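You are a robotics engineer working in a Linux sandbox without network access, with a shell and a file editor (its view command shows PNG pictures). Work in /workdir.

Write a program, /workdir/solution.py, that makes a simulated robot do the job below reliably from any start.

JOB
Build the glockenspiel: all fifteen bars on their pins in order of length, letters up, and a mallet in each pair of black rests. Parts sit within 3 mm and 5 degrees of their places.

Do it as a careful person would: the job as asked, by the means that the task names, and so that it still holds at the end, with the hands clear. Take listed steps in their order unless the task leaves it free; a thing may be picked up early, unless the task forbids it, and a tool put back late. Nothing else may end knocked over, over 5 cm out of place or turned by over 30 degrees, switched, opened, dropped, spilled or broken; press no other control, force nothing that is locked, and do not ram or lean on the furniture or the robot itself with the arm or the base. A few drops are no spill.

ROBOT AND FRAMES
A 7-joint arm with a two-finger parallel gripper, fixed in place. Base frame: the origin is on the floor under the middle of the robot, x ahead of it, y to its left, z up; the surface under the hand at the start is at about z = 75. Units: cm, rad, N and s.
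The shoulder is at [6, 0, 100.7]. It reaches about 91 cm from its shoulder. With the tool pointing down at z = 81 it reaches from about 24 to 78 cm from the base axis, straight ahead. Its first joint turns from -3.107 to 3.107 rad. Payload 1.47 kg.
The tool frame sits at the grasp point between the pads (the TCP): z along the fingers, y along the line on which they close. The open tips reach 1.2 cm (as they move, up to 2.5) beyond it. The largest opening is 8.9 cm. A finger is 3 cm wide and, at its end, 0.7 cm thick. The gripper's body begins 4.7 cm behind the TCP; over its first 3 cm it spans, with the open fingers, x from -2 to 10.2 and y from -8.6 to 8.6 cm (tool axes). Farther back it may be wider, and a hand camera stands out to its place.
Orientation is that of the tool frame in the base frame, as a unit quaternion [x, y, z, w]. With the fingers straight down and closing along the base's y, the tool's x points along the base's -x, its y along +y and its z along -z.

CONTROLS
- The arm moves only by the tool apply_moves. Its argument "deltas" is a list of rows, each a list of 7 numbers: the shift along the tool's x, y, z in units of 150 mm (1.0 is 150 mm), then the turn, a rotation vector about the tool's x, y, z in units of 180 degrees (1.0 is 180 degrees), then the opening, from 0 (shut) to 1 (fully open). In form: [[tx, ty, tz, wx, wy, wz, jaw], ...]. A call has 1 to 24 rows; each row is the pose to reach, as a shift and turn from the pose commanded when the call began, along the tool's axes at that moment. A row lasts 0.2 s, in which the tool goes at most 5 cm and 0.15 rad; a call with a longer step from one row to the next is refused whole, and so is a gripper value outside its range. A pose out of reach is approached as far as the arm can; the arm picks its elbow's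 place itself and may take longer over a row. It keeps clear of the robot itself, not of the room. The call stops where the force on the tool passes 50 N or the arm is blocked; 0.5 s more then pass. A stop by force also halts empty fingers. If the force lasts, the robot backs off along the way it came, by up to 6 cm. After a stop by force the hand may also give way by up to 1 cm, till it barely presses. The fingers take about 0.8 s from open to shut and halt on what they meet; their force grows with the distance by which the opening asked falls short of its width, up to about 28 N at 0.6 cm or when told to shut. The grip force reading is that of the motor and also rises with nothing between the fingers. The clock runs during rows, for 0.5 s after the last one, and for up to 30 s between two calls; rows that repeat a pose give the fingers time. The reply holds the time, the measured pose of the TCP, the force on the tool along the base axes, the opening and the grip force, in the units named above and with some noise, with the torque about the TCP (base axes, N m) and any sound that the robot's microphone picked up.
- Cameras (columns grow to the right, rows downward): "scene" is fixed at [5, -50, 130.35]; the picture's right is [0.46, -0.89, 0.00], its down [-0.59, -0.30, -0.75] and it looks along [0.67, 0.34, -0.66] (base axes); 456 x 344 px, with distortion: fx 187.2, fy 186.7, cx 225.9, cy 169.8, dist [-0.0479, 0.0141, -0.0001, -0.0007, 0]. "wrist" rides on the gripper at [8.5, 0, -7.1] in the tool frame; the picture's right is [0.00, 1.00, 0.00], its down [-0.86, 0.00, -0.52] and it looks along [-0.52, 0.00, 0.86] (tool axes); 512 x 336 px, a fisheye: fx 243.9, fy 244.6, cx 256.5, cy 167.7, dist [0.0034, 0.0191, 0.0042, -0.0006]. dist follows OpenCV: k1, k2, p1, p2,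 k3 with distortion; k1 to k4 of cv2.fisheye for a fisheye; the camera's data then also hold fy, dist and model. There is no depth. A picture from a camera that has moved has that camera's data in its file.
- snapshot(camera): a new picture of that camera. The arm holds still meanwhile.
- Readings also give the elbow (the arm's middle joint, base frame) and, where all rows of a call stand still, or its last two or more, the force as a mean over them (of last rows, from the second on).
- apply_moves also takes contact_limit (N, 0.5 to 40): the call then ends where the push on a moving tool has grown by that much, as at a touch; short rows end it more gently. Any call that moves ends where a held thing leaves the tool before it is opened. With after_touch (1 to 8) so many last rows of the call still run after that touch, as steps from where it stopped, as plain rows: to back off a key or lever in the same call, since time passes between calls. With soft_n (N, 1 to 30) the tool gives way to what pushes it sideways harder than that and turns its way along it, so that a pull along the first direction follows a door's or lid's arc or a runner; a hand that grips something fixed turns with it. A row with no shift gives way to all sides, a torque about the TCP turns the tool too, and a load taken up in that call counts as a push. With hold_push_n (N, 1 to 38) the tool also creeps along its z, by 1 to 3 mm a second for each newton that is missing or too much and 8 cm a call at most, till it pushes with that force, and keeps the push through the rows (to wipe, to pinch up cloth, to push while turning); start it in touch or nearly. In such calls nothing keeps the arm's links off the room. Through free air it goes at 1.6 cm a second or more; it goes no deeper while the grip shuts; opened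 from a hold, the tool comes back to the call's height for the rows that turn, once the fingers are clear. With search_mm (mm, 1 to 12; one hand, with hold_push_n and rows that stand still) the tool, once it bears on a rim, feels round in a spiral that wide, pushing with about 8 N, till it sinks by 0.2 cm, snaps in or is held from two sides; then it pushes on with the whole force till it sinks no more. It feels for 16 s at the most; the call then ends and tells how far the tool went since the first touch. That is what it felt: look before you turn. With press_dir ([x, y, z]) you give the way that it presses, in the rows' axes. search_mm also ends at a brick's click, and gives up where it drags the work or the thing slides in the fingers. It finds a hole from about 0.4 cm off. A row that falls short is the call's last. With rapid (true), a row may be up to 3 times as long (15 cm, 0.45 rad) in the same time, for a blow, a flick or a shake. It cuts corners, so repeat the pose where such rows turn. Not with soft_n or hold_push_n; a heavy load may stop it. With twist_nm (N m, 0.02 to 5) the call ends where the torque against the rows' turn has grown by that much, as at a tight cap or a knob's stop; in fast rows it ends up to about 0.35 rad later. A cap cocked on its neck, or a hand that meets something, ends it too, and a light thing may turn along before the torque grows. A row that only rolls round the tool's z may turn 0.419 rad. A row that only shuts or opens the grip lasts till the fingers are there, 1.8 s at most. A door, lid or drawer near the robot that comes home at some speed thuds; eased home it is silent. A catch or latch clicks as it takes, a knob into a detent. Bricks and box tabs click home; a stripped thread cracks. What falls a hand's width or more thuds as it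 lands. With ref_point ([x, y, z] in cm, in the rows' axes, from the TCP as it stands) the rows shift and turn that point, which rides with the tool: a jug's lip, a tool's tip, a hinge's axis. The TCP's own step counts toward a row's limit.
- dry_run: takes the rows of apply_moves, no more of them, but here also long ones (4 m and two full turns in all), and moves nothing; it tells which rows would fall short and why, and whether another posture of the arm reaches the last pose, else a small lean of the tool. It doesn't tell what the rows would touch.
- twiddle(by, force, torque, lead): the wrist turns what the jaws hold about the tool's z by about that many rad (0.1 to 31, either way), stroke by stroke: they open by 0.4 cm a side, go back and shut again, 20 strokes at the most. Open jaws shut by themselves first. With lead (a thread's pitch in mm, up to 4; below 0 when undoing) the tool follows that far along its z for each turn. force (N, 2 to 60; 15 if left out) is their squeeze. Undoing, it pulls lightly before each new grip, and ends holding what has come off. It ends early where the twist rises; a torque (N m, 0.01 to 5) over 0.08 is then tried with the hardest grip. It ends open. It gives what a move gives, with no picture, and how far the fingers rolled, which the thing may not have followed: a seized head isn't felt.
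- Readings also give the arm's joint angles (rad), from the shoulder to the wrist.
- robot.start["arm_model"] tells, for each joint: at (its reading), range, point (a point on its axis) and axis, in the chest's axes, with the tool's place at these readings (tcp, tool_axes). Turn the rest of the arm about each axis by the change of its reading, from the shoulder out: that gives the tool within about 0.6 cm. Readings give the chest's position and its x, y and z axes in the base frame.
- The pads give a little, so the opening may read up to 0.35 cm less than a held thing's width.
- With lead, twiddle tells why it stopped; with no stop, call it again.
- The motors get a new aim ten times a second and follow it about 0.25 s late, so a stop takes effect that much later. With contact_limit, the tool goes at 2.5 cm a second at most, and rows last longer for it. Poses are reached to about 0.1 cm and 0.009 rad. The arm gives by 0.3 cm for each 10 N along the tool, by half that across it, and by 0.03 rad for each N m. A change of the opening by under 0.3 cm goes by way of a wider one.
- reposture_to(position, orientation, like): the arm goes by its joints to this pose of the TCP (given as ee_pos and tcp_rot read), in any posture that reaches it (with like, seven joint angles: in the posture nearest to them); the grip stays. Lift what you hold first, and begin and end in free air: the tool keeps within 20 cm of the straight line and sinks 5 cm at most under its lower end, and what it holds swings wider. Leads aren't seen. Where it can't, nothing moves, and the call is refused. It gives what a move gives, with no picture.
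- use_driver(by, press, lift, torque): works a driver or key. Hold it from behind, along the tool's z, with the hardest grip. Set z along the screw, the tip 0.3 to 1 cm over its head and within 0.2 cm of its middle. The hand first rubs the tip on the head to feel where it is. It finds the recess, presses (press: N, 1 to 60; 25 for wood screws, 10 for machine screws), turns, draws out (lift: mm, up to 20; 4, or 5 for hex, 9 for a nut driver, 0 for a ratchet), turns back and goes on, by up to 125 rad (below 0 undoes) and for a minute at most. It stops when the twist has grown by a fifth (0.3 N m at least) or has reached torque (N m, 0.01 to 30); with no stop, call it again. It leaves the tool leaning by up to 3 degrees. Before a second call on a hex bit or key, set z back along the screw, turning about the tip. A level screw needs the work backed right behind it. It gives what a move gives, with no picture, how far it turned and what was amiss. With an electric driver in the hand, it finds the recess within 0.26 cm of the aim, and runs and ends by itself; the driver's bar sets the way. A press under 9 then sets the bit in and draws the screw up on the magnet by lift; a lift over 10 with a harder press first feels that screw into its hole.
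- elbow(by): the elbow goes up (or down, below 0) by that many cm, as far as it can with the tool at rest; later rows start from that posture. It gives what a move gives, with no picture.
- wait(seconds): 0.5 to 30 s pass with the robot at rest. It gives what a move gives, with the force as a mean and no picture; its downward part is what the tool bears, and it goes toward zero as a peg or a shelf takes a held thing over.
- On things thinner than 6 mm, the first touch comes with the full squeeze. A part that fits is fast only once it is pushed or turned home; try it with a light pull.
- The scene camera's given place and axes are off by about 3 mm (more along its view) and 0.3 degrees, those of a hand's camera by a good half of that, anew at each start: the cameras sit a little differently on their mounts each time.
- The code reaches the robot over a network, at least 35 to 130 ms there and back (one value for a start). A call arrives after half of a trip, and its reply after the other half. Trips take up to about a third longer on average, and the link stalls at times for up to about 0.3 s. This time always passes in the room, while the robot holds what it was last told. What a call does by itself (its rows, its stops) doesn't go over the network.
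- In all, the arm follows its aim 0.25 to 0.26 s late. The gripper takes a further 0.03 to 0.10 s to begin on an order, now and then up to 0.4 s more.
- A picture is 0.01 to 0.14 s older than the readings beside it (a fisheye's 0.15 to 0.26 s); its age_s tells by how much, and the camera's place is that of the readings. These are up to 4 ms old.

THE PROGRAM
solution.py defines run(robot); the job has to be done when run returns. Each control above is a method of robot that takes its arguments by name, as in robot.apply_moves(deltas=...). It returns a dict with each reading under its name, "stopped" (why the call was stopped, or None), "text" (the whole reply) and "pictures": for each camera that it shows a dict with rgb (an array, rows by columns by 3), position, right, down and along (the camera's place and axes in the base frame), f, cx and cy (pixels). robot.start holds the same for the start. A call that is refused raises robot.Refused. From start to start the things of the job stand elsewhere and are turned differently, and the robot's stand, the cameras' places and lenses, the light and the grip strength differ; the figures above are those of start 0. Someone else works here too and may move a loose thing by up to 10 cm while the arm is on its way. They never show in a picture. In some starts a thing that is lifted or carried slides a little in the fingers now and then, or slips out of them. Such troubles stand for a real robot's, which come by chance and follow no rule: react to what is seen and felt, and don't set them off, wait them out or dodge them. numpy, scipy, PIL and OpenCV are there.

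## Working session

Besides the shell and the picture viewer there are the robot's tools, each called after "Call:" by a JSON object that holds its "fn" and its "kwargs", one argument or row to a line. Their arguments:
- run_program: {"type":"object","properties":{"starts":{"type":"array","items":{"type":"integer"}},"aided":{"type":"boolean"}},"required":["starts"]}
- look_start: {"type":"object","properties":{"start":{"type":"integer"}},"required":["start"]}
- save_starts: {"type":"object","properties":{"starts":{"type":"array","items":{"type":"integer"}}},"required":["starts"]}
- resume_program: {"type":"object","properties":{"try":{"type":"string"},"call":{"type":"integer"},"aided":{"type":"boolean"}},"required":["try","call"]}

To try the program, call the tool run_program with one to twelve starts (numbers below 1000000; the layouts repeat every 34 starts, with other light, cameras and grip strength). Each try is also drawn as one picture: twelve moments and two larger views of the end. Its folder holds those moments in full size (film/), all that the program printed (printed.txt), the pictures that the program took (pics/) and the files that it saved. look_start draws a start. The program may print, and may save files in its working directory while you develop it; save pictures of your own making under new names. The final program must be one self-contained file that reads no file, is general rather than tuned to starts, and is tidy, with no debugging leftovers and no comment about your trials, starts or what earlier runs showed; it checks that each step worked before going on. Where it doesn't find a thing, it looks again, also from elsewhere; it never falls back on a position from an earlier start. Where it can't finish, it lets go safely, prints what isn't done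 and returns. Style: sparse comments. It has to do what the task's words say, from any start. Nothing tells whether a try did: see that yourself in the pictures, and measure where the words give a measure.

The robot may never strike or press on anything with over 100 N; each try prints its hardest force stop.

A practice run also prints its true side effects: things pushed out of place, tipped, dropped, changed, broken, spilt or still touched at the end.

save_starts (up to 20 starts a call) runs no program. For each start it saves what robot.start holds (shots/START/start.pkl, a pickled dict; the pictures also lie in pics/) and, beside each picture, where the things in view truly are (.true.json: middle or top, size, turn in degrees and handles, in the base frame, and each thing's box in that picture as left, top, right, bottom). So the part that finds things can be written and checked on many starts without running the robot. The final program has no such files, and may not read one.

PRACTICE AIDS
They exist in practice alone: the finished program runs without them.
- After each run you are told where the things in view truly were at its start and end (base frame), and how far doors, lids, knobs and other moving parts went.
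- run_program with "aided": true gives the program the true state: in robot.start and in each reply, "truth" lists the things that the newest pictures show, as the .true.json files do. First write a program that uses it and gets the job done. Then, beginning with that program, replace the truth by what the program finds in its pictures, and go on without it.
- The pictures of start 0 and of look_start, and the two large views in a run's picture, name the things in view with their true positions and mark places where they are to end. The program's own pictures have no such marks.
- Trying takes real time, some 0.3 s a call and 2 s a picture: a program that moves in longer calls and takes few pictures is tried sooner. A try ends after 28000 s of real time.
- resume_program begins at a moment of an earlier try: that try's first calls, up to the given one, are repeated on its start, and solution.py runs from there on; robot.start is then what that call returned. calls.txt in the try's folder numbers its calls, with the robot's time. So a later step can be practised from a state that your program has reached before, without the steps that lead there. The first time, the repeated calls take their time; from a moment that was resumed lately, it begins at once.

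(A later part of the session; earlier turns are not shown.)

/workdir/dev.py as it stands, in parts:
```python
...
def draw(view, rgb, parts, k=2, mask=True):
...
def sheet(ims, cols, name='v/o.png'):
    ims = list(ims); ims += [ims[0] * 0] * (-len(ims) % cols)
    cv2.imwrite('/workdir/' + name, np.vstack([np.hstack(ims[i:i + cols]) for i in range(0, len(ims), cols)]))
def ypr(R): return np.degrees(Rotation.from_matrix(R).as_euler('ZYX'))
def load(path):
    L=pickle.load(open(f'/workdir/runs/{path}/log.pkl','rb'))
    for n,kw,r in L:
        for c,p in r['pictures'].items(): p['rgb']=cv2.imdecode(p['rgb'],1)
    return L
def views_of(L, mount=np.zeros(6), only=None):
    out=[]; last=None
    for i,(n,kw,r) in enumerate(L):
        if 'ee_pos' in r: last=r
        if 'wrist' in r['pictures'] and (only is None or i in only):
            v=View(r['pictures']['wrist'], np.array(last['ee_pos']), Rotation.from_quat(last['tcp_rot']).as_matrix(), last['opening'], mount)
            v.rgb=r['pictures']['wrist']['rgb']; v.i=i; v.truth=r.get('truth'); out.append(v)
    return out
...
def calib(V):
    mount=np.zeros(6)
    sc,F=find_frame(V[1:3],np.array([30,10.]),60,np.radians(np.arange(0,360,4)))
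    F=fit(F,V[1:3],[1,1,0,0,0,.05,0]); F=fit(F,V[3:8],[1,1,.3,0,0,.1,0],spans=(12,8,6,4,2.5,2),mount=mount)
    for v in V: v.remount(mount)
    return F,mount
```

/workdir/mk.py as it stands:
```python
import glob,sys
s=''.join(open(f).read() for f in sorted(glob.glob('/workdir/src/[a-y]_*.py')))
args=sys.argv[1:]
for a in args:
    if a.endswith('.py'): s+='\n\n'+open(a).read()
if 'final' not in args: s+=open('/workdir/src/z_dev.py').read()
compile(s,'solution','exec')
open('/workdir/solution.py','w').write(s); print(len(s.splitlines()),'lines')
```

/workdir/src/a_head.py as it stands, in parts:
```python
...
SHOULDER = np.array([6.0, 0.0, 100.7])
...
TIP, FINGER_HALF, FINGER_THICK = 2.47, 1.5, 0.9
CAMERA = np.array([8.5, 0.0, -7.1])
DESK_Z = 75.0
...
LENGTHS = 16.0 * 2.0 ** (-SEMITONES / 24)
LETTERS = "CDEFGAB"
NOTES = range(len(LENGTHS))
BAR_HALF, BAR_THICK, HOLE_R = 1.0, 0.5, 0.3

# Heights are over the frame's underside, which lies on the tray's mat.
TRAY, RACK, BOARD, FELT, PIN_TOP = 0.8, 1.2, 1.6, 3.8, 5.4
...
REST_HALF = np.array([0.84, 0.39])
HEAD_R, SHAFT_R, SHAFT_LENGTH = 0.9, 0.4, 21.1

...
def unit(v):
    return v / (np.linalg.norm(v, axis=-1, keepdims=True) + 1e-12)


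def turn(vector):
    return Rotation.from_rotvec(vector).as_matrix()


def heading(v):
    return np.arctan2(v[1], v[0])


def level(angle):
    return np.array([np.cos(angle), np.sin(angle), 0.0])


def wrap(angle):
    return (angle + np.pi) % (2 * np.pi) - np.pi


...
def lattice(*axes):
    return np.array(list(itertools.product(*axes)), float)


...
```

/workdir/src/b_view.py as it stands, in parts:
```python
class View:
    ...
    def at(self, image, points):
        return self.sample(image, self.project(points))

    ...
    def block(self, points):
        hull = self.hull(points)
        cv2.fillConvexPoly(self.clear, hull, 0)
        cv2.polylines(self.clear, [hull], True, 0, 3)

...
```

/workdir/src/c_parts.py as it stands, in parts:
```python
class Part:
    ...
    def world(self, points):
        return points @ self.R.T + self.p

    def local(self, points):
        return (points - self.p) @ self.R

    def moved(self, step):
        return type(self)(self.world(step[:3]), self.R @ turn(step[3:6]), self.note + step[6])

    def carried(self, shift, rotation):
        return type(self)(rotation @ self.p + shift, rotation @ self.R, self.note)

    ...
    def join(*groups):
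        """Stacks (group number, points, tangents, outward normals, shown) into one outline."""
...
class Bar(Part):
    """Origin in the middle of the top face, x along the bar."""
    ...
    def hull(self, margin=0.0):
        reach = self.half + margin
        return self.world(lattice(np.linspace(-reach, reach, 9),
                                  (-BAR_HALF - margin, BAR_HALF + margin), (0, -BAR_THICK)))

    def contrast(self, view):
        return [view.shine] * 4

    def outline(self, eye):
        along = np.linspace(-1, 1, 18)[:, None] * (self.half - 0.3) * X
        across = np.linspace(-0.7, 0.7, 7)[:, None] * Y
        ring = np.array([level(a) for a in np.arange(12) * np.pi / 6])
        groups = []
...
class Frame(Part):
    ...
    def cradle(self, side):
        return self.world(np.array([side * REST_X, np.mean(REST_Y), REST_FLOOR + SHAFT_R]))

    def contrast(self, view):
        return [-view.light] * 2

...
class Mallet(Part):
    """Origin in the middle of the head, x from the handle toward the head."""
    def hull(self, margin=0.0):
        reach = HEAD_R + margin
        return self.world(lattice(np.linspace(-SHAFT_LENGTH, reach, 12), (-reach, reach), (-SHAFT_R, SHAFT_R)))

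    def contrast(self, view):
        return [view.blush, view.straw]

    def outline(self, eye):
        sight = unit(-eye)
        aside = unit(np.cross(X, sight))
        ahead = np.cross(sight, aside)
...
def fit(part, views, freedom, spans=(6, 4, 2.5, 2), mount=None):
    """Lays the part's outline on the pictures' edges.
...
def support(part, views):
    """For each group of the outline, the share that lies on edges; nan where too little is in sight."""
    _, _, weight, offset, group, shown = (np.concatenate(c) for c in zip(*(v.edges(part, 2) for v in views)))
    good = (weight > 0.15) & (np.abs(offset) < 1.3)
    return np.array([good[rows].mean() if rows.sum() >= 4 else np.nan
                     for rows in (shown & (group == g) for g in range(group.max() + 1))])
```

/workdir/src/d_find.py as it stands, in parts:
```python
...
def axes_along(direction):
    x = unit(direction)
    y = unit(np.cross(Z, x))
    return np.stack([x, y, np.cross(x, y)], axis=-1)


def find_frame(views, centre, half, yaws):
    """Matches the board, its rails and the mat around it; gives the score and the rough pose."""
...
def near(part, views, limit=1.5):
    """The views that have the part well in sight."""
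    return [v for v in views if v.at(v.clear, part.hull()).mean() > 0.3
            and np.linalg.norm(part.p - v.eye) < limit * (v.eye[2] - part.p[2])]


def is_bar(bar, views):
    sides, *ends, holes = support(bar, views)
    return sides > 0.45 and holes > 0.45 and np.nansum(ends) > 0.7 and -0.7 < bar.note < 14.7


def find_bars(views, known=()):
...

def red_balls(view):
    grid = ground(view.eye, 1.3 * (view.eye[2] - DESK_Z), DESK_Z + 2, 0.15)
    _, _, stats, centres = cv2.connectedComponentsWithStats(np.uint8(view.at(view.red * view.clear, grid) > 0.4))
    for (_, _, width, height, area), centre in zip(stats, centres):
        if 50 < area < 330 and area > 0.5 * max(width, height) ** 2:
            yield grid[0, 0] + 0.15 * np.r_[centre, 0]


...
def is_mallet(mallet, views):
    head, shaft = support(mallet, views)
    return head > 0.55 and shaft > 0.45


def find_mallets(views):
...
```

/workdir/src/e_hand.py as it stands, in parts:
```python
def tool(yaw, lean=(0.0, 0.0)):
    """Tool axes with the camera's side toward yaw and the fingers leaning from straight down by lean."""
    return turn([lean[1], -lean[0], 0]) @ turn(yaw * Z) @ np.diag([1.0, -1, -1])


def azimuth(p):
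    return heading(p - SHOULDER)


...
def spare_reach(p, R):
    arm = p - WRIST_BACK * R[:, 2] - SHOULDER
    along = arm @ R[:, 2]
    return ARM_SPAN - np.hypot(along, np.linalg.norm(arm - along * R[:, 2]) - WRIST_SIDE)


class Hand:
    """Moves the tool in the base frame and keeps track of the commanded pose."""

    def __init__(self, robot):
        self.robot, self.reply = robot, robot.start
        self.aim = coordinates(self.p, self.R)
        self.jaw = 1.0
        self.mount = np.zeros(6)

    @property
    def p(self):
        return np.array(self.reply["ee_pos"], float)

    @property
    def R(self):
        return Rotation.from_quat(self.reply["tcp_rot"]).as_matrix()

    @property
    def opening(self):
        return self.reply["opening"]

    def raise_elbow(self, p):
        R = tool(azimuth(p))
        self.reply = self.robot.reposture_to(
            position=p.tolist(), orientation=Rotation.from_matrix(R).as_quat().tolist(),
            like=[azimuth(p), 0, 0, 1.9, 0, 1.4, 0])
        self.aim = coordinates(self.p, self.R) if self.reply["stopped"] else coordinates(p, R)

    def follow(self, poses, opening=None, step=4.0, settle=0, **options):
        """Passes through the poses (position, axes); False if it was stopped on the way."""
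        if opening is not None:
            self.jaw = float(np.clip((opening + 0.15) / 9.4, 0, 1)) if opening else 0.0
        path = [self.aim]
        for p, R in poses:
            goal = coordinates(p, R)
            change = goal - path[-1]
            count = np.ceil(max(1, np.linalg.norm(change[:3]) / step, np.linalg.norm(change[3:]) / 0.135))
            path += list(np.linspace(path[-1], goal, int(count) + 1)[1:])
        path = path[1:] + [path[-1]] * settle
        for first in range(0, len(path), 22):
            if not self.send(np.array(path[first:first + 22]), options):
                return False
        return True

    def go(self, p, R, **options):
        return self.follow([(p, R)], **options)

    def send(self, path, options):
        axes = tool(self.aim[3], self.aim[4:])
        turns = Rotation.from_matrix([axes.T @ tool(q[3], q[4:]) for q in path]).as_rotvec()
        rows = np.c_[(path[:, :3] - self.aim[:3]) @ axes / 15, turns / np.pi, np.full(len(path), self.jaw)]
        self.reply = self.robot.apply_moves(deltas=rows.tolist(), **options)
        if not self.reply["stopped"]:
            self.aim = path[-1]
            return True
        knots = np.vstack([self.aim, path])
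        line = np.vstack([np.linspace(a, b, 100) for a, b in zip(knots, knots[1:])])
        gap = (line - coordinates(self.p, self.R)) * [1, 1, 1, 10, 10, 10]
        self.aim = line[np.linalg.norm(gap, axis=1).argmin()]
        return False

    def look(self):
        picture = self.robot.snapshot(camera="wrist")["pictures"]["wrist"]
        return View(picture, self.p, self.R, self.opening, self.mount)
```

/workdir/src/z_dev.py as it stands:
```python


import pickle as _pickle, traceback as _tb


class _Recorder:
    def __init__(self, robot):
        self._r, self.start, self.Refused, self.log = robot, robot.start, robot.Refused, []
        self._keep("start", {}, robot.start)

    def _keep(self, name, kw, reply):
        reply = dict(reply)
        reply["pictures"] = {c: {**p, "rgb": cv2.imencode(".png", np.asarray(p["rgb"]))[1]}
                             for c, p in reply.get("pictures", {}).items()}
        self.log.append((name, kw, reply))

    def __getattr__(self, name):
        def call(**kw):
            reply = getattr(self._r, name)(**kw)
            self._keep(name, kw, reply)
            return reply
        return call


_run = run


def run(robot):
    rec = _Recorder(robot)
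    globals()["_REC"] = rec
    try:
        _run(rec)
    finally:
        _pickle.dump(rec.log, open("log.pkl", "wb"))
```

View /workdir/v/o.png

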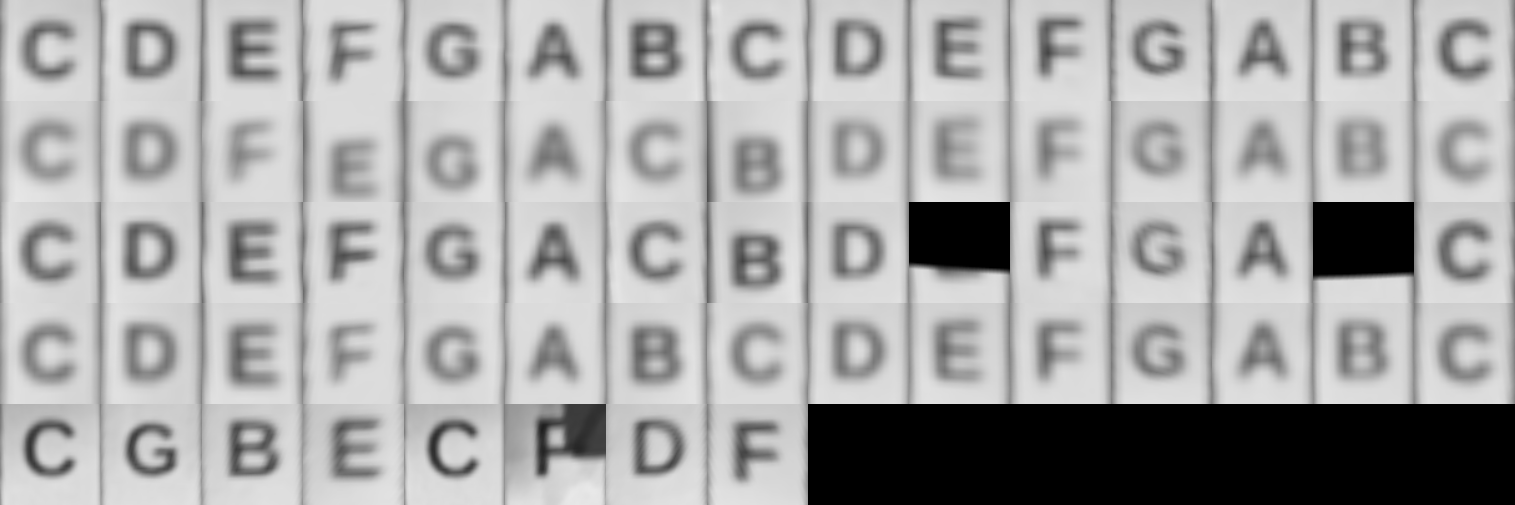

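```bash
cd /workdir && python - <<'EOF'
p='/workdir/src/a_head.py'; s=open(p).read()
s=s.replace('''LETTERS = "CDEFGAB"
''','''LETTERS = "CDEFGAB"
STROKES = {"C": "86 68 38 17 05 03 11 30 60 82", "D": "10 18 58 77 85 83 71 50 10",
           "E": "88 18 14 74 14 10 80", "F": "88 18 14 74 14 10", "A": "00 48 62 22 62 80",
           "G": "86 68 38 17 05 03 11 30 60 81 84 54", "B": "10 18 68 77 75 64 14 64 83 81 60 10"}
''')
open(p,'w').write(s)
p='/workdir/src/d_find.py'; s=open(p).read()
s=s.replace('''def red_balls(view):''','''def glyph(letter):
    corners = np.array([[int(c) - 4 for c in pair] for pair in STROKES[letter].split()])
    image = np.zeros((141, 141), np.uint8)
    cv2.polylines(image, [np.int32(70 + corners * [10.5, -11.8])], False, 255, 20)
    return -np.float32(cv2.GaussianBlur(image, (0, 0), 7)[::5, ::5])


def read_bar(bar, view):
    """Names the bar by its size and letter and turns its x to the letter's top; also gives the likeness."""
    steps = np.arange(-16, 17) * -0.05
    patch = view.at(view.light, bar.world(lattice(steps, steps, (0,)))).reshape(33, 33)
    best = None
    for note, flipped in itertools.product(NOTES, (0, 1)):
        letter = np.rot90(glyph(LETTERS[note % 7]), 2 * flipped).copy()
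        likeness = cv2.matchTemplate(patch, letter, cv2.TM_CCOEFF_NORMED).max()
        merit = likeness - 0.08 * (note - bar.note) ** 2
        if best is None or merit > best[0]:
            best = merit, Bar(bar.p, bar.R @ turn(flipped * np.pi * Z), note), likeness
    return best[1:]


def red_balls(view):''')
s+='''

def clutter(view, centre, axes, opening):
    """How uneven the picture is where the fingers would come down on both sides of centre."""
    prints = [lattice(np.linspace(-1.9, 1.9, 16), side * (opening / 2 + np.linspace(-0.1, 1.1, 7)), (0,))
              for side in (-1, 1)]
    shades = np.log(view.at(view.light, centre + np.array(prints) @ axes.T) + 10)
    return np.ptp(shades, axis=1).max()
'''
open(p,'w').write(s)

p='/workdir/src/e_hand.py'; s=open(p).read()
s=s.replace('''class Hand:
''','''def lowest_tip(p, R):
    return p[2] + TIP * R[2, 2] - FINGER_HALF * abs(R[2, 0])


class Setback(Exception):
    """A step has failed, and the scene must be looked at afresh."""


class Hand:
''')
s=s.replace('''    def follow(self, poses, opening=None, step=4.0, settle=0, **options):
        """Passes through the poses (position, axes); False if it was stopped on the way."""
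        if opening is not None:
            self.jaw = float(np.clip((opening + 0.15) / 9.4, 0, 1)) if opening else 0.0
''','''    @property
    def pose(self):
        return self.aim[:3], tool(self.aim[3], self.aim[4:])

    def follow(self, poses, opening=None, step=4.0, settle=0, **options):
        """Passes through the poses (position, axes); False if it was stopped on the way."""
        if opening is not None:
            self.jaw = min((opening + 0.15) / 9.4, 1.0) if opening else 0.0
''')
s=s.replace('''    def go(self, p, R, **options):
        return self.follow([(p, R)], **options)
''','''    def travel(self, p, R, height, opening=None, settle=2):
        """Goes up to at least that height, across, and down to the pose."""
        here, axes = self.pose
        legs = [(np.r_[here[:2], height], axes)] if here[2] < height - 0.1 else []
        legs += [(np.r_[p[:2], height], R)] if p[2] < height - 0.1 else []
        if not self.follow(legs + [(p, R)], opening, settle=settle):
            raise Setback(self.reply["stopped"])

    def lower(self, p, R, force):
        """Goes down to the pose, the last bit slowly; False if it touched something first."""
        top = min(1.35, self.aim[2] - p[2])
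        return self.follow([(p + h * Z, R) for h in np.linspace(top, 0, 10)], contact_limit=force)

    def rise(self, by):
        p, R = self.pose
        return self.follow([(p + by * Z, R)])

    def grip(self, opening):
        self.follow([self.pose], opening)

    def relative(self, part):
        return part.carried(-self.R.T @ self.p, self.R.T)
''')
s=s.replace('''        axes = tool(self.aim[3], self.aim[4:])
        turns''','''        axes = self.pose[1]
        turns''')
open(p,'w').write(s)
EOF
cat > src/f_job.py <<'EOF'


def note(*args):
    pass


def tool_for(held, target):
    """The tool's pose that brings the held part (in the tool's frame) to the target's pose."""
    R = target.R @ held.R.T
    return target.p - R @ held.p, R


def straightened(part):
    """Takes a part that is level to within the error of measurement as exactly level."""
    return type(part)(part.p, turn(heading(part.R[:, 0]) * Z), part.note) if part.R[2, 2] > 0.998 else part


def bar_grasp(bar, way, spare=0.5, offset=0.0):
    """The pose for gripping a bar, pitched as little as the reach allows; None if it is too far."""
    outward = np.sign(bar.R[:, 0] @ level(azimuth(bar.p)))
    for pitch in np.arange(0, 0.21, 0.04):
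        R = bar.R @ turn(-outward * pitch * Y) @ np.diag([way, -way, -1.0])
        depth = BAR_THICK + 0.3 - FINGER_HALF * np.sin(pitch)
        p = bar.world(offset * X - depth * Z) - TIP * R[:, 2]
        if spare_reach(p + 6 * Z, R) > spare:
            return p, R
    return None


def hook_pose(edge, away):
    """The pose in which the fingers, leaning outward, reach just over and behind an edge."""
    for lean in np.arange(0.5, 1.15, 0.02):
        R = tool(heading(away), lean * away[:2])
        p = edge + 0.5 * (np.tan(lean) * away - Z) - TIP * R[:, 2] + FINGER_HALF * R[:, 0]
        if spare_reach(p, R) > 1.0:
            return p, R
    raise Setback("a part is out of reach")


class Builder:
    def __init__(self, robot):
        self.hand = Hand(robot)
        self.frame = None
        self.seated, self.rested = set(), set()
        self.bars, self.mallets = [], []
        self.picked_at = None

    @property
    def cruise(self):
        return self.frame.p[2] + PIN_TOP + 4.3

    @property
    def outward(self):
        return self.frame.R[:, 0] * np.sign(self.frame.R[:, 0] @ (self.frame.p - SHOULDER))

    def look_from(self, eye, yaw):
        R = tool(yaw, 0.3 * level(yaw)[:2])
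        p = eye - R @ CAMERA
        while spare_reach(p, R) < 1.5:
            p = p - level(azimuth(p))
        while np.linalg.norm((p - SHOULDER)[:2]) < 32:
            p = p + level(azimuth(p))
        self.hand.travel(p, R, min(p[2], DESK_Z + 15), opening=9)
        return self.hand.look()

    def locate_frame(self):
        self.hand.raise_elbow(np.array([48.0, -2.0, 104.0]))
        views = []
        for angle, radius in ((0, 54), (0.8, 54), (0.4, 44), (-0.7, 54), (1.5, 54), (0.4, 64), (-1.4, 54)):
            views.append(self.look_from(np.r_[SHOULDER[:2], 112] + radius * level(angle), angle))
            if len(views) > 1:
                score, frame = find_frame(views, 30 * X, 70, np.radians(np.arange(0, 360, 4)))
                if score > 0.4:
                    self.frame = fit(frame, views, [1, 1, 0, 0, 0, 0.05, 0])
                    if self.calibrate():
                        return
        raise Setback("the frame was not found")

    def calibrate(self):
        """Fits the frame and the camera's mounting error to close views from all sides."""
        yaw, aside, views = heading(self.outward), np.cross(Z, self.outward), []
        for place, spin, tilt in ((9, 0, 0.3), (6, 1.5, 0), (-9, 0, -0.3), (-6, -1.5, 0), (0, -1.3, 0.4)):
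            R = tool(yaw + spin, tilt * level(yaw + spin)[:2])
            self.hand.travel(self.frame.p + place * aside + 11.5 * Z, R, self.cruise)
            views.append(self.hand.look())
        self.frame = fit(self.frame, views, [1, 1, 0.3, 0, 0, 0.1, 0], (12, 8, 6, 4, 2.5, 2), self.hand.mount)
        note("frame", self.frame.p, self.hand.mount, support(self.frame, views))
        return support(self.frame, views)[0] > 0.7

    def survey(self, sweep):
        """Looks over the whole tray and sorts the parts into placed and loose ones."""
        out, aside = self.outward, np.cross(Z, self.outward)
        places = np.array([(5, -38), (5, -19), (18, -13), (5, 0), (18, 13), (5, 19), (5, 38)], float)
        places += [(0, 0), (-7, 6), (9, -6), (0, 10)][sweep % 4]
        eyes = [self.frame.p + x * out + y * aside + 33 * Z for x, y in places]
        eyes = eyes if (self.hand.p - self.frame.p) @ aside < 0 else eyes[::-1]
        views = [self.look_from(eye, heading(out)) for eye in eyes]
        self.follow_frame(views)
        self.seated = {n for n in NOTES if self.is_seated(n, views)}
        self.bars = find_bars(views, [self.frame.seat(n) for n in self.seated])
        self.bars.sort(key=lambda bar: np.linalg.norm(bar.p - self.frame.p))
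        mallets = find_mallets(views)
        self.rested = {side for side in (-1, 1) if any(self.is_rested(m, side) for m in mallets)}
        self.mallets = [m for m in mallets if not any(self.is_rested(m, side) for side in (-1, 1))]
        note("survey", self.frame.p, support(self.frame, views), sorted(self.seated), self.rested,
             np.array([b.note for b in self.bars]), [(m.p, self.frame.local(m.p)) for m in mallets])

    def follow_frame(self, views):
        """Keeps up with the frame in case it has been moved."""
        freedom = [0.5, 0.5, 0, 0, 0, 0.03, 0]
        yaws = heading(self.frame.R[:, 0]) + np.radians(np.arange(-40, 41, 2))
        rough = find_frame(views, self.frame.p, 12, yaws)[1]
        rough.p[2] = self.frame.p[2]
        frames = [fit(frame, views, freedom, (4, 2.5, 2)) for frame in (self.frame, rough)]
        self.frame = max(frames, key=lambda frame: np.nansum(support(frame, views)))

    def is_seated(self, number, views):
        seat = self.frame.seat(number)
        views = near(seat, views, 1.45)
        if not views:
            return False
        bar = fit(seat, views, [0.1, 0.1, 0.2, 0.01, 0.02, 0.02, 0], (3, 2))
        note("  seat", number, seat.local(bar.p), support(bar, views))
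        return is_bar(bar, views) and np.abs(bar.hull() - seat.hull()).max() < 0.3

    def is_rested(self, mallet, side):
        middle, tail = (self.frame.local(mallet.world(-d * X)) for d in (HEAD_TO_MIDDLE, SHAFT_LENGTH))
        off = middle - self.frame.local(self.frame.cradle(side))
        return abs(off[1]) < 0.22 and np.abs(off).max() < 0.35 and np.abs(tail - middle)[[0, 2]].max() < 0.6

    def inspect(self, bar, p, R):
        """Measures a bar from close by; it has to be about where it was last seen."""
        self.hand.travel(p, R, self.cruise, opening=4.4)
        view = self.hand.look()
        seen = fit(bar, [view], [1, 1, 0.05, 0.01, 0.01, 0.1, 1], (14, 8, 4, 2.5, 2))
        note("  inspect", seen.p, bar.local(seen.p), seen.note, support(seen, [view]))
        if not is_bar(seen, [view]):
            raise Setback("a bar is not where it was")
        return seen, view

    def draw_in(self, bar):
        """Slides a bar that is too far to grip toward the robot, crosswise, along its rack."""
        away = level(heading(bar.R[:, 1] * np.sign(bar.R[:, 1] @ (bar.p - SHOULDER))))
        p, R = hook_pose(bar.p + 1.7 * away, away)
        bar, _ = self.inspect(bar, p - 6 * away + 4.5 * Z, R)
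        distance = next((d for d in np.arange(0.5, 20, 0.5)
                         if bar_grasp(bar.carried(-d * away, np.eye(3)), 1, spare=1.3)), None)
        if distance is None:
            raise Setback("a bar cannot be drawn into reach")
        edge = bar.p + BAR_HALF * away
        p, R = hook_pose(edge + 0.7 * away, away)
        self.hand.travel(p + 2 * Z, R, p[2] + 2, opening=1.6, settle=0)
        stroke = [hook_pose(edge - d * away, away) for d in np.linspace(0, distance, 6)]
        drawn = self.hand.lower(p, R, 5) and self.hand.follow(stroke, step=1, contact_limit=12)
        note("  drawn", drawn, distance, self.hand.aim, self.hand.p, self.hand.reply["stopped"])
        p, R = self.hand.pose
        self.hand.follow([(p + 0.5 * away, R), (p + 0.5 * away + 4 * Z, R)])
        if not drawn:
            raise Setback("a bar could not be drawn in")
        return Bar(bar.p - distance * away, turn((heading(away) + np.pi / 2) * Z), bar.note)

    def pick(self, part, p, R, opening, width, slack):
        """Grips the part at this pose, or at most slack above it; gives the part in the tool's frame."""
        self.hand.travel(p + 2.5 * Z, R, p[2] + 2.5, opening, settle=0)
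        if not self.hand.lower(p, R, 4):
            note("  touched", self.hand.p - p, self.hand.reply["force"])
            if self.hand.p[2] - p[2] > slack:
                self.hand.rise(2.5)
                return None
            self.hand.rise(self.hand.p[2] + 0.08 - self.hand.aim[2])
        self.hand.grip(0)
        self.picked_at = self.hand.pose
        note("  gripped", self.hand.opening, self.hand.p - p)
        if abs(self.hand.opening - width + 0.1) > 0.35:
            raise Setback("the grip missed")
        held = self.hand.relative(part)
        forward = unit(held.R[:, 0] * [1, 0, 1])
        up = np.cross(forward, Y) * np.sign(np.cross(forward, Y) @ held.R[:, 2])
        return type(part)(held.p * [1, 0, 1], np.array([forward, np.cross(up, forward), up]).T, part.note)

    def in_hand(self, held, view, freedom):
        """Measures the held part, which may have slid or tilted between the fingers."""
        pinch, best = (TIP - 0.5) * Z, (0, None)
        for shift, pitch in lattice((0, -0.6, 0.6, -1.2, 1.2, -2, 2), (0, -0.12, 0.12, -0.25, 0.25)):
            guess = held.carried(-pinch, np.eye(3)).carried(pinch + shift * X, turn(pitch * Y))
            part = fit(guess.carried(self.hand.p, self.hand.R), [view], freedom, (10, 6, 4, 2.5, 2))
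            best = max(best, (part.fitness(view), part), key=lambda entry: entry[0])
            if best[0] > 0.85:
                break
        note("  in hand", best[0], held.p, best[1] and self.hand.relative(best[1]).p, best[1] and support(best[1], [view]), shift, pitch)
        if best[0] < 0.6:
            raise Setback("the held part is not as expected")
        return best[1]

    def align(self, held, target, freedom):
        """Hovers over target(), measures part and frame in one picture, and gives the pose to go down to."""
        for _ in range(3):
            p, R = tool_for(held, target())
            self.hand.travel(p + 3.3 * Z, R, self.cruise)
            view = self.hand.look()
            part = self.in_hand(held, view, freedom)
            view.block(part.hull())
            frame = fit(self.frame, [view], [0.2, 0.2, 0, 0, 0, 0.005, 0], (8, 4, 2.5, 2))
            note("  frame", self.frame.local(frame.p), support(frame, [view]))
            if not support(frame, [view])[0] > 0.55:
                raise Setback("the frame is not where it was")
            self.frame, held = frame, self.hand.relative(part)
            goal, axes = tool_for(held, target())
            note("  correction", goal - p, Rotation.from_matrix(axes @ R.T).as_rotvec(), self.hand.p - self.hand.aim[:3])
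            if np.linalg.norm(goal - p) < 0.8 and np.abs(axes - R).max() < 0.06:
                break
        return held, goal, axes

    def let_go(self, opening):
        self.hand.grip(opening)
        self.picked_at = None
        p, R = self.hand.pose
        self.hand.travel(np.r_[p[:2], self.cruise], R, self.cruise)
        return self.hand.look()

    def fetch_bar(self, bar):
        bar = straightened(bar)
        if not bar_grasp(bar, 1):
            bar = self.draw_in(bar)
        way = 1 if bar.R[:, 0] @ (bar.p - SHOULDER) > 0 else -1
        p, R = bar_grasp(bar, way, spare=0)
        bar, view = self.inspect(bar, p + 5.5 * Z, R)
        bar, likeness = read_bar(bar, view)
        bar = straightened(fit(bar, [view], [0.3, 0.3, 0.1, 0.01, 0.02, 0.03, 0], (3, 2)))
        note("bar", bar.note, likeness, bar.p, heading(bar.R[:, 0]), self.hand.reply["t"])
        if likeness < 0.5 or bar.note in self.seated:
            raise Setback("a bar's letter cannot be read")
        places = (bar, self.frame.seat(bar.note))
        way = min((1, -1), key=lambda w: max(abs(wrap(heading(w * b.R[:, 0]) - azimuth(b.p))) for b in places))
        grasp = bar_grasp(bar, way, spare=0)
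        if not grasp:
            raise Setback("a bar is still too far")
        held = self.pick(bar, *grasp, 3.2, 2 * BAR_HALF, 0.55)
        if not held:
            raise Setback("something is in the fingers' way")
        return held

    def seat_bar(self, held):
        number = held.note
        floor = self.frame.p[2] + FELT + 0.15 + BAR_THICK * bool(self.seated & {number - 1, number + 1})
        for _ in range(3):
            held, p, R = self.align(held, lambda: self.frame.seat(number), [0.5, 0.05, 0.15, 0.01, 0.05, 0.02, 0])
            self.hand.lower(p + max(0.05, floor - lowest_tip(p, R)) * Z, R, 7)
            note("  lowered", self.hand.p - p, self.hand.reply["stopped"], self.hand.reply["force"])
            if self.hand.p[2] - p[2] < PIN_TOP - FELT - 0.4:
                break
        else:
            raise Setback("a bar does not go on its pins")
        if not self.is_seated(number, [self.let_go(2.6)]):
            raise Setback("a bar is not down on its pins")
        self.seated.add(number)

    def fetch_mallet(self, mallet):
        def grasp(back):
            R = tool(heading(mallet.R[:, 0]))
            p = mallet.world(-back * X) + (TIP - 0.5) * Z
            return np.r_[p[:2], max(p[2], self.frame.p[2] - TRAY + TIP + 0.1)], R

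        p, R = grasp(7.6)
        self.hand.travel(p + 8 * Z, R, self.cruise + 3, opening=4.4)
        view = self.hand.look()
        mallet = fit(mallet, [view], [1, 1, 0.05, 0, 0.003, 0.05, 0], (12, 8, 4, 2.5, 2))
        note("mallet", mallet.p, heading(mallet.R[:, 0]), support(mallet, [view]), self.hand.reply["t"])
        if not is_mallet(mallet, [view]):
            raise Setback("a mallet is not where it was")
        cost = {back: clutter(view, mallet.world(-back * X), mallet.R, 1.6) + 0.05 * abs(back - 7.6)
                for back in np.arange(5.6, 12, 1.0)}
        note("  clutter", np.array(list(cost.values())))
        for back in sorted(cost, key=cost.get)[:4]:
            held = self.pick(mallet, *grasp(back), 1.6, 2 * SHAFT_R, 0.4)
            if held:
                return held
        raise Setback("something is in the fingers' way")

    def rest_mallet(self, held):
        side = min({-1, 1} - self.rested, key=lambda s: np.linalg.norm(self.frame.cradle(s) - SHOULDER))
        way = np.sign(self.hand.R @ held.R[:, 0] @ self.frame.R[:, 1])

        def target():
            axes = axes_along(way * self.frame.R[:, 1])
            return Mallet(self.frame.cradle(side) + HEAD_TO_MIDDLE * axes[:, 0], axes)

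        for _ in range(3):
            held, p, R = self.align(held, target, [0.7, 0.05, 0.2, 0, 0.02, 0.01, 0])
            self.hand.lower(p, R, 3)
            note("  lowered", self.hand.p - p, self.hand.reply["stopped"], self.hand.reply["force"])
            if self.hand.p[2] - p[2] < 0.45:
                break
        else:
            raise Setback("a mallet does not go into its rests")
        view = self.let_go(1.6)
        mallet = fit(target(), [view], [0.5, 0.1, 0.1, 0, 0.003, 0.005, 0])
        note("  rested", target().local(mallet.p), support(mallet, [view]))
        if not (support(mallet, [view])[0] > 0.55 and self.is_rested(mallet, side)):
            raise Setback("a mallet does not lie right")
        self.rested.add(side)

    def empty_hand(self):
        """Puts what is still held back where it came from, and clears the tray."""
        if self.picked_at and self.hand.opening > 0.3:
            p, R = self.picked_at
            try:
                self.hand.travel(p + 4 * Z, R, self.cruise, settle=0)
                self.hand.lower(p, R, 3)
            except Setback:
                pass
            self.hand.grip(self.hand.opening + 0.9)
        self.picked_at = None
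        self.hand.rise(max(DESK_Z + 14 - self.hand.aim[2], 0))

    def missing(self):
        bars = [f"the {LENGTHS[n]:.1f} cm bar {LETTERS[n % 7]}" for n in NOTES if n not in self.seated]
        return bars + ["a mallet"] * (2 - len(self.rested))

    def build(self):
        self.locate_frame()
        idle = 0
        while idle < 5:
            before = len(self.missing())
            try:
                self.survey(idle)
                if not self.missing():
                    return
                before = len(self.missing())
                for bar in self.bars:
                    self.seat_bar(self.fetch_bar(bar))
                if len(self.seated) == len(NOTES) or idle > 2:
                    for mallet in self.mallets[:2 - len(self.rested)]:
                        self.rest_mallet(self.fetch_mallet(mallet))
            except Setback as setback:
                print("Setback:", setback)
                self.empty_hand()
            idle = 0 if len(self.missing()) < before else idle + 1


def run(robot):
    builder = Builder(robot)
    try:
        builder.build()
    except (Setback, robot.Refused) as trouble:
        print("Gave up:", trouble)
        builder.empty_hand()
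    missing = builder.missing()
    print("Not in place: " + ", ".join(missing) if missing else "The glockenspiel is built.")
EOF
python - <<'EOF'
p='/workdir/src/a_head.py'; s=open(p).read()
s=s.replace("HEAD_R, SHAFT_R, SHAFT_LENGTH = 0.9, 0.4, 21.1","HEAD_R, SHAFT_R, SHAFT_LENGTH, HEAD_TO_MIDDLE = 0.9, 0.4, 21.1, 10.1")
open(p,'w').write(s)
p='/workdir/src/c_parts.py'; s=open(p).read()
s=s.replace('''    def contrast(self, view):
        return [view.shine] * 4
''','''    def contrast(self, view):
        return [view.shine] * 4

    def fitness(self, view):
        sides, *ends, holes = np.nan_to_num(support(self, [view]))
        return 0.25 * sides + 0.25 * max(ends) + 0.5 * holes
''')
s=s.replace('''        return [view.blush, view.straw]
''','''        return [view.blush, view.straw]

    def fitness(self, view):
        return np.nan_to_num(support(self, [view])[0])
''')
open(p,'w').write(s)
p='/workdir/src/z_dev.py'; s=open(p).read()
s=s.replace('''_run = run
''','''_run = run
_NOTES = []
np.set_printoptions(precision=2, suppress=True, linewidth=250, legacy="1.25")


def note(*args):
    text = " ".join(f"{a:.2f}" if isinstance(a, (float, np.floating)) else str(a) for a in args)
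    _NOTES.append(f"{len(_REC.log) - 1:4d} {text}")
''')
s=s.replace('''        _pickle.dump(rec.log''','''        open("notes.txt", "w").write("\\n".join(_NOTES) + "\\n")
        _pickle.dump(rec.log''')
s=s.replace('''_run = run
''','''_run = run
_print = print


def print(*args):
    _print(*args)
    note("!!", *args)


''')
open(p,'w').write(s)
EOF
cat > t9.py <<'EOF'
from dev import *
for s in (1,2,9,16):
    L=load(f'009_start{s}'); V=views_of(L); F,mount=calib(V); W=V[8:]+V[1:3]
    B=sorted(find_bars(W),key=lambda b:b.note); row=[]
    for b in B[:15]:
        v=min(near(b,W),key=lambda v:np.linalg.norm(v.eye-b.p)); c,l=read_bar(b,v); row.append(f'{c.note}:{l:.2f}{"+" if c.R[0,0]>0 else "-"}')
    print(s,*row)
EOF
python t9.py; python mk.py; python -c "import numpy; print(numpy.__version__)"
```

```text
1 0:0.95+ 1:0.97+ 2:0.96+ 3:0.93+ 4:0.90+ 5:0.96+ 6:0.96+ 7:0.96+ 8:0.96+ 9:0.95+ 10:0.93+ 11:0.86+ 12:0.96+ 13:0.93+ 14:0.94+
2 0:0.91+ 1:0.92+ 3:0.89+ 3:0.64- 6:0.69+ 5:0.93+ 7:0.93+ 8:0.50- 8:0.92+ 9:0.89+ 10:0.90+ 11:0.82+ 12:0.95+ 13:0.90+ 14:0.88+
9 0:0.94+ 1:0.95+ 2:0.95+ 3:0.93+ 4:0.86+ 5:0.96+ 7:0.96+ 6:0.88+ 8:0.95+ 10:0.39+ 10:0.93+ 11:0.87+ 12:0.96+ 13:0.28+ 14:0.95+
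16 0:0.95+ 1:0.95+ 2:0.93+ 3:0.92+ 4:0.86+ 5:0.96+ 6:0.94+ 7:0.94+ 8:0.95+ 9:0.93+ 10:0.93+ 11:0.85+ 12:0.96+ 13:0.92+ 14:0.92+
1048 lines
2.3.5
```

Call:
{"fn": "run_program", "kwargs": {
  "starts": [0]
}}

```text
start 0: the program ran to its end; ended at 377 s after 255 calls; force stops 0; side effects: none; picture: runs/010_start0/film.png
truly, at the start (base frame, cm): glockenspiel frame middle [45.8, 18.0, 78.5], turned -90.0 degrees; chime bar middle [44.1, -7.0, 77.2], turned -93.0 degrees; chime bar middle [44.1, 53.2, 77.2], turned -88.0 degrees; chime bar middle [44.1, -22.3, 77.2], turned -90.0 degrees; chime bar middle [44.1, 43.0, 77.2], turned -92.0 degrees; chime bar middle [44.1, -12.1, 77.2], turned -87.0 degrees; chime bar middle [44.1, 58.3, 77.2], turned -89.0 degrees; chime bar middle [44.1, -17.2, 77.2], turned -91.0 degrees; chime bar middle [44.1, 48.1, 77.2], turned -93.0 degrees; chime bar middle [58.6, -17.2, 77.2], turned -88.0 degrees; chime bar middle [58.6, 58.3, 77.2], turned -90.0 degrees; chime bar middle [58.6, -12.1, 77.2], turned -92.0 degrees; chime bar middle [58.6, 43.0, 77.2], turned -87.0 degrees; chime bar middle [58.6, -22.3, 77.2], turned -89.0 degrees; chime bar middle [58.6, 53.2, 77.2], turned -91.0 degrees; chime bar middle [58.6, -7.0, 77.2], turned -93.0 degrees
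truly, at the end (base frame, cm): glockenspiel frame middle [45.8, 18.0, 78.5], turned -90.0 degrees; chime bar middle [46.3, 35.1, 79.8], turned -90.0 degrees; chime bar middle [46.3, 32.7, 79.8], turned -90.0 degrees; chime bar middle [46.3, 30.2, 79.8], turned -90.0 degrees; chime bar middle [46.4, 27.8, 79.8], turned -90.0 degrees; chime bar middle [46.4, 25.4, 79.8], turned -90.0 degrees; chime bar middle [46.3, 22.8, 79.8], turned -90.0 degrees; chime bar middle [46.3, 20.5, 79.8], turned -90.0 degrees; chime bar middle [46.4, 18.0, 79.8], turned -90.0 degrees; chime bar middle [46.4, 15.5, 79.8], turned -90.0 degrees; chime bar middle [46.3, 13.1, 79.8], turned -90.0 degrees; chime bar middle [46.3, 10.7, 79.8], turned -90.0 degrees; chime bar middle [46.4, 8.1, 79.8], turned -90.0 degrees; chime bar middle [46.4, 5.8, 79.8], turned -90.0 degrees; chime bar middle [46.3, 3.3, 79.8], turned -90.0 degrees; chime bar middle [46.4, 0.8, 79.8], turned -90.0 degrees
Setback: a bar is not where it was
The glockenspiel is built.
```

View /workdir/runs/010_start0/film.png

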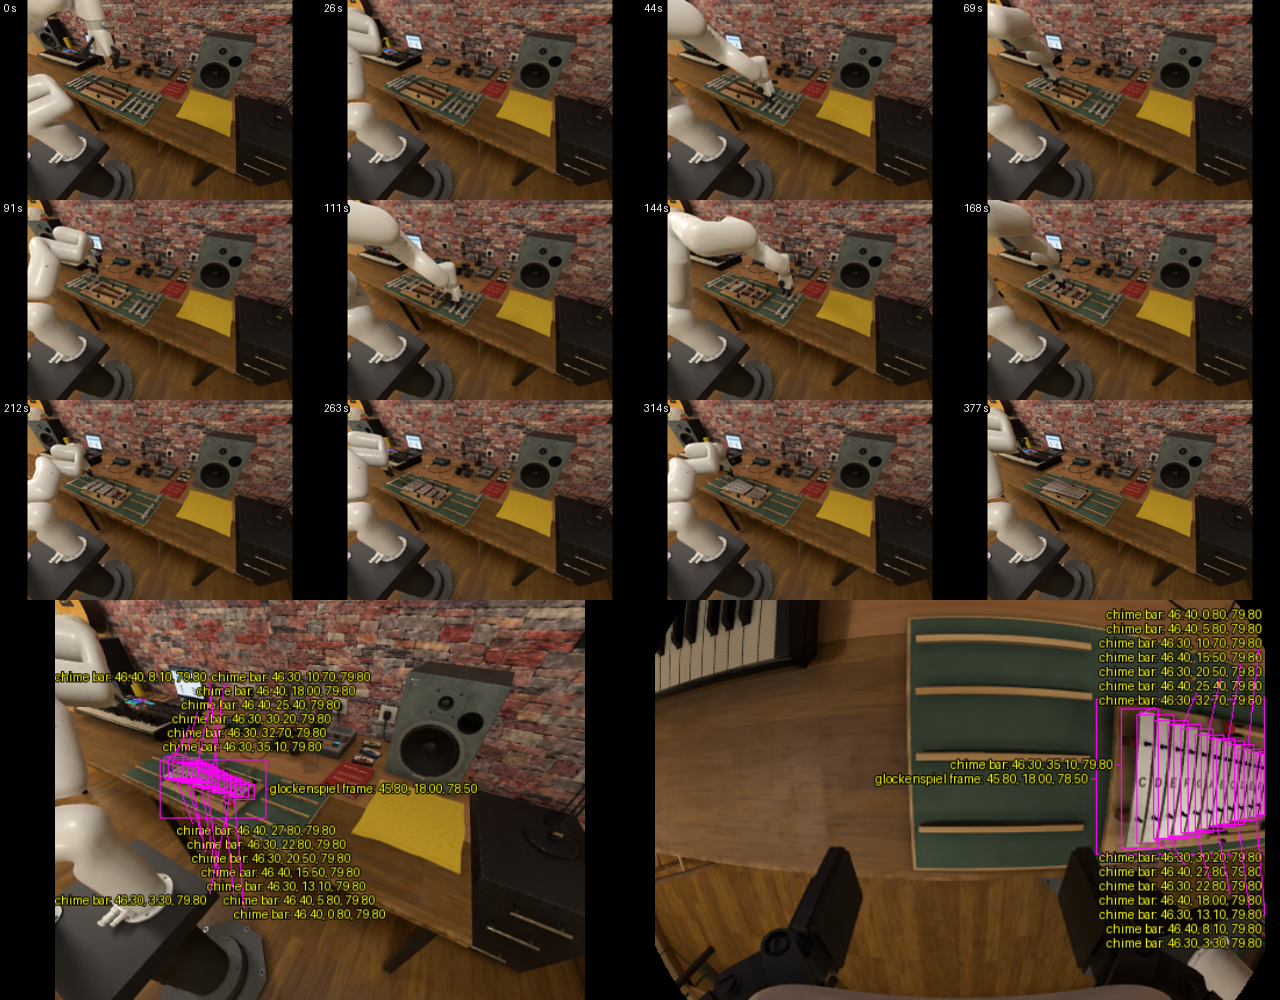

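```bash
cd /workdir && cut -c1-190 runs/010_start0/notes.txt | awk 'NR<=28 || /!!|survey|drawn|mallet|rested|clutter|touched/' ; tail -42 runs/010_start0/notes.txt | cut -c1-190
```

```text
  15 frame [46.35 17.96 75.77] [ 0.04 -0.11  0.13 -0.    0.    0.  ] [0.96 1.  ]
  29   seat 0 [-0.03 -0.05 -0.05] [0.   0.15 0.   0.4 ]
  29   seat 1 [-0.03  0.01 -0.02] [0.   0.62 0.   0.46]
  29   seat 2 [-0.08 -0.02  0.15] [0.   0.44 0.   0.35]
  29   seat 3 [-0.04 -0.02 -0.11] [0.02 0.   0.   0.37]
  29   seat 4 [-0.02 -0.04 -0.05] [0.01 0.   0.   0.45]
  29   seat 5 [-0.02 -0.02 -0.04] [0.   0.   0.   0.43]
  29   seat 6 [-0.04 -0.04 -0.  ] [0.01 0.11 0.   0.38]
  29   seat 7 [-0.05  0.03  0.08] [0.03 0.23 0.   0.39]
  29   seat 8 [-0.03  0.04  0.01] [0.01 0.   0.   0.39]
  29   seat 9 [-0.02  0.03 -0.  ] [0.01 0.04 0.   0.34]
  29   seat 10 [-0.02  0.01 -0.07] [0.01 0.18 0.   0.64]
  29   seat 11 [-0.05  0.   -0.16] [0.01 0.   0.   0.63]
  29   seat 12 [-0.05 -0.   -0.05] [0.   0.   0.   0.61]
  29   seat 13 [-0.06 -0.   -0.  ] [0.   0.   0.   0.65]
  29   seat 14 [-0.05 -0.01 -0.01] [0.01 0.   0.   0.43]
  29 survey [46.37 17.99 75.77] [0.94 1.  ] [] set() [ 0.02  3.05 13.99 10.99  4.07  7.05 10.03  6.15  1.08  8.01 13.13  3.73  2.2   5.05  9.21 12.1 ] [(array([59.41, 28.05, 77.39]), array([
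  31   inspect [44.13 -7.02 77.49] [-0.   -0.01 -0.  ] 0.00 [1. 1. 1. 1.]
  31 bar 0.00 0.95 [44.12 -7.02 77.48] -0.05 42.70
  34   gripped 2.01 [-0.02 -0.02 -0.02]
  36   in hand 1.00 [ 0.02 -0.    1.65] [-0.04  0.04  1.64] [1. 1. 1. 1.] 0.00 0.00
  36   frame [-0.08 -0.06  0.  ] [0.98 1.  ]
  36   correction [-0.05 -0.02 -0.01] [ 0.   -0.01  0.  ] [-0.11  0.   -0.09]
  37   lowered [-0.01 -0.01  0.44] None [0.5, 0.4, -1.3]
  40   seat 0.00 [ 0.03  0.01 -0.01] [1.   1.   1.   0.83]
  42   inspect [44.15 42.97 77.52] [0.02 0.04 0.  ] 3.06 [1. 1. 1. 1.]
  42 bar 3.00 0.95 [44.13 42.97 77.52] -0.04 58.80
  45   gripped 1.98 [ 0.01 -0.01  0.  ]
 152 !! Setback: a bar is not where it was
 167 survey [46.4  17.98 75.77] [0.94 1.  ] [0, 1, 3, 4, 6, 7, 8, 10, 11, 13, 14] set() [ 2.06  5.04 11.97  9.08] [(array([63.08,  7.92, 77.38]), array([ 16.69, -10.05,   1.61])), (array([59
 206   drawn True 6.00 [58.66 53.66 79.84  1.57  0.    0.5 ] [58.57 53.63 79.78] None
 220 mallet [63.08  7.91 77.37] -1.57 [1.   0.95] 328.20
 220   clutter [1.9  1.79 1.63 1.67 1.71 1.76 1.76]
 229   rested [-0.   -0.09 -0.03] [1.   0.47]
 232 mallet [59.41 28.02 77.43] 1.57 [1.   0.95] 348.60
 232   clutter [1.15 0.91 0.88 0.94 0.98 0.96 1.  ]
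 241   rested [-0.01 -0.05 -0.04] [1.  0.6]
 255 survey [46.39 17.98 75.77] [0.87 0.73] [0, 1, 2, 3, 4, 5, 6, 7, 8, 9, 10, 11, 12, 13, 14] {1, -1} [13.93] [(array([38.79,  0.  , 80.08]), array([ -7.59, -17.99,   4.31])), (array([53.98
 255 !! The glockenspiel is built.
 206   drawn True 6.00 [58.66 53.66 79.84  1.57  0.    0.5 ] [58.57 53.63 79.78] None
 209   inspect [58.63 52.14 77.45] [0.02 0.11 0.  ] 9.02 [1. 1. 1. 1.]
 209 bar 9.00 0.98 [58.63 52.14 77.45] -0.01 310.00
 212   gripped 1.98 [-0.01 -0.01 -0.01]
 214   in hand 0.91 [ 0.09 -0.    1.84] [0.01 0.05 1.91] [0.65 1.   1.   1.  ] 0.00 0.00
 214   frame [-0.01  0.01  0.  ] [0.95 0.9 ]
 214   correction [0.04 0.05 0.08] [ 0.   -0.01  0.  ] [ 0.06 -0.04 -0.02]
 215   lowered [-0.02 -0.02  0.94] None [-1.7, 0.0, 0.2]
 218   seat 9.00 [-0.03 -0.01  0.02] [1.   1.   1.   0.83]
 220 mallet [63.08  7.91 77.37] -1.57 [1.   0.95] 328.20
 220   clutter [1.9  1.79 1.63 1.67 1.71 1.76 1.76]
 223   gripped 0.74 [-0.02  0.    0.02]
 225   in hand 1.00 [ 7.6 -0.   1.9] [ 7.62 -0.02  1.98] [1.  0.5] 0.00 0.00
 225   frame [0.02 0.04 0.  ] [0.93 0.9 ]
 225   correction [0.14 0.05 0.11] [ 0.   -0.   -0.02] [ 0.04  0.01 -0.04]
 226   lowered [-0.04  0.01  0.17] stopped in row 10: the force on the tool changed by as much as was asked; the commanded pose now lies on the row's line, as far along as the tool got [-0.7
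 229   rested [-0.   -0.09 -0.03] [1.   0.47]
 232 mallet [59.41 28.02 77.43] 1.57 [1.   0.95] 348.60
 232   clutter [1.15 0.91 0.88 0.94 0.98 0.96 1.  ]
 235   gripped 0.80 [-0.03  0.01 -0.02]
 237   in hand 1.00 [7.58 0.   1.93] [7.59 0.06 2.06] [1.   0.48] 0.00 0.00
 237   frame [-0.05 -0.05  0.  ] [0.96 0.7 ]
 237   correction [-0.07 -0.05  0.15] [-0.  0.  0.] [-0.06 -0.    0.07]
 238   lowered [ 0.07 -0.03  0.1 ] None [-0.8, 0.2, 0.8]
 241   rested [-0.01 -0.05 -0.04] [1.  0.6]
 255   seat 0 [-0.04 -0.04  0.06] [1.   1.   1.   0.96]
 255   seat 1 [-0.04 -0.04  0.07] [1.   1.   1.   0.96]
 255   seat 2 [-0.   -0.05  0.06] [1.   1.   1.   0.96]
 255   seat 3 [ 0.05 -0.01  0.06] [1.   1.   1.   0.95]
 255   seat 4 [0.03 0.04 0.06] [1.   1.   1.   0.93]
 255   seat 5 [-0.01 -0.02  0.05] [1.   1.   1.   0.95]
 255   seat 6 [0.02 0.04 0.06] [1.   1.   1.   0.97]
 255   seat 7 [0.03 0.04 0.05] [1.   1.   1.   0.96]
 255   seat 8 [ 0.05 -0.05  0.04] [1.   1.   1.   0.99]
 255   seat 9 [-0.02 -0.01  0.04] [1.   1.   1.   0.93]
 255   seat 10 [-0.01  0.02  0.05] [1.   1.   1.   0.94]
 255   seat 11 [ 0.04 -0.03  0.04] [1.   0.8  0.83 0.9 ]
 255   seat 12 [0.04 0.05 0.02] [1.   0.75 0.75 0.85]
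 255   seat 13 [-0.01  0.04  0.01] [1.   0.75 0.75 0.88]
 255   seat 14 [ 0.05 -0.01  0.02] [1.   0.75 0.82 0.89]
 255 survey [46.39 17.98 75.77] [0.87 0.73] [0, 1, 2, 3, 4, 5, 6, 7, 8, 9, 10, 11, 12, 13, 14] {1, -1} [13.93] [(array([38.79,  0.  , 80.08]), array([ -7.59, -17.99,   4.31])), (array([53.98
 255 !! The glockenspiel is built.
```

```bash
cd /workdir && cat >> dev.py <<'EOF'
class Replay:
    class Refused(Exception): pass
    class End(BaseException): pass
    def __init__(s, L, stop=None): s.L=L; s.i=0; s.start=L[0][2]; s.stop=stop or len(L)-1
    def __getattr__(s, name):
        def call(**kw):
            s.i+=1
            if s.i>s.stop or s.L[s.i][0]!=name: raise Replay.End(f'{s.i} {name}')
            return s.L[s.i][2]
        return call
_look=Hand.look
def _look2(self):
    v=_look(self); r=self.robot
    if isinstance(r,Replay): v.rgb=r.L[r.i][2]['pictures']['wrist']['rgb']; v.i=r.i; r.__dict__.setdefault('views',[]).append(v)
    return v
Hand.look=_look2
def replay(path, stop=None, show=lambda i,t: False):
    r=Replay(load(path),stop); b=Builder(r)
    def nt(*a):
        t=" ".join(f"{x:.2f}" if isinstance(x,(float,np.floating)) else str(x) for x in a)
        if show(r.i,t): print(r.i,t)
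    globals()['note']=nt
    try: b.build()
    except Replay.End as e: print('replay ended',e)
    return b,r.views
def mount_of(path):
    L=load(path); r=Replay(L); b=Builder(r); globals()['note']=lambda *a:None
    b.locate_frame(); return L,b
EOF
cat > t10.py <<'EOF'
from dev import *
L,b=mount_of('010_start0'); 
V=views_of(L,b.hand.mount,range(16,30)); B=find_bars(V)
for x in B:
    if abs(x.p[2]-77.5)>.15: print(x.p,ypr(x.R),x.note,support(x,near(x,V)),[v.i for v in near(x,V)])
bad=[x for x in B if abs(x.p[2]-77.5)>.15]
ims=[draw(v,v.rgb,bad,k=1.5) for v in near(bad[0],V)[:2]]
V=views_of(L,b.hand.mount,range(242,256)); B=find_bars(V,[b.frame.seat(n) for n in NOTES])
for x in B: print(x.p,ypr(x.R),x.note,support(x,near(x,V)),[v.i for v in near(x,V)])
ims+=[draw(V[3],V[3].rgb,B,k=1.5,mask=False)]
v=views_of(L,b.hand.mount,[241])[0]; ims+=[draw(v,v.rgb,[],k=1.5,mask=False)]
sheet(ims,2)
EOF
python t10.py
```

```text
[ 44.62  -22.151  79.495] [179.987  -0.209  -0.714] 3.7286146200030754 [0.819 0.786 0.786 0.625] [27, 29]
[62.07  85.189 78.852] [ 95.863 -17.359   0.215] 13.9330928635813 [0.556 1.    1.    0.5  ] [255]
```

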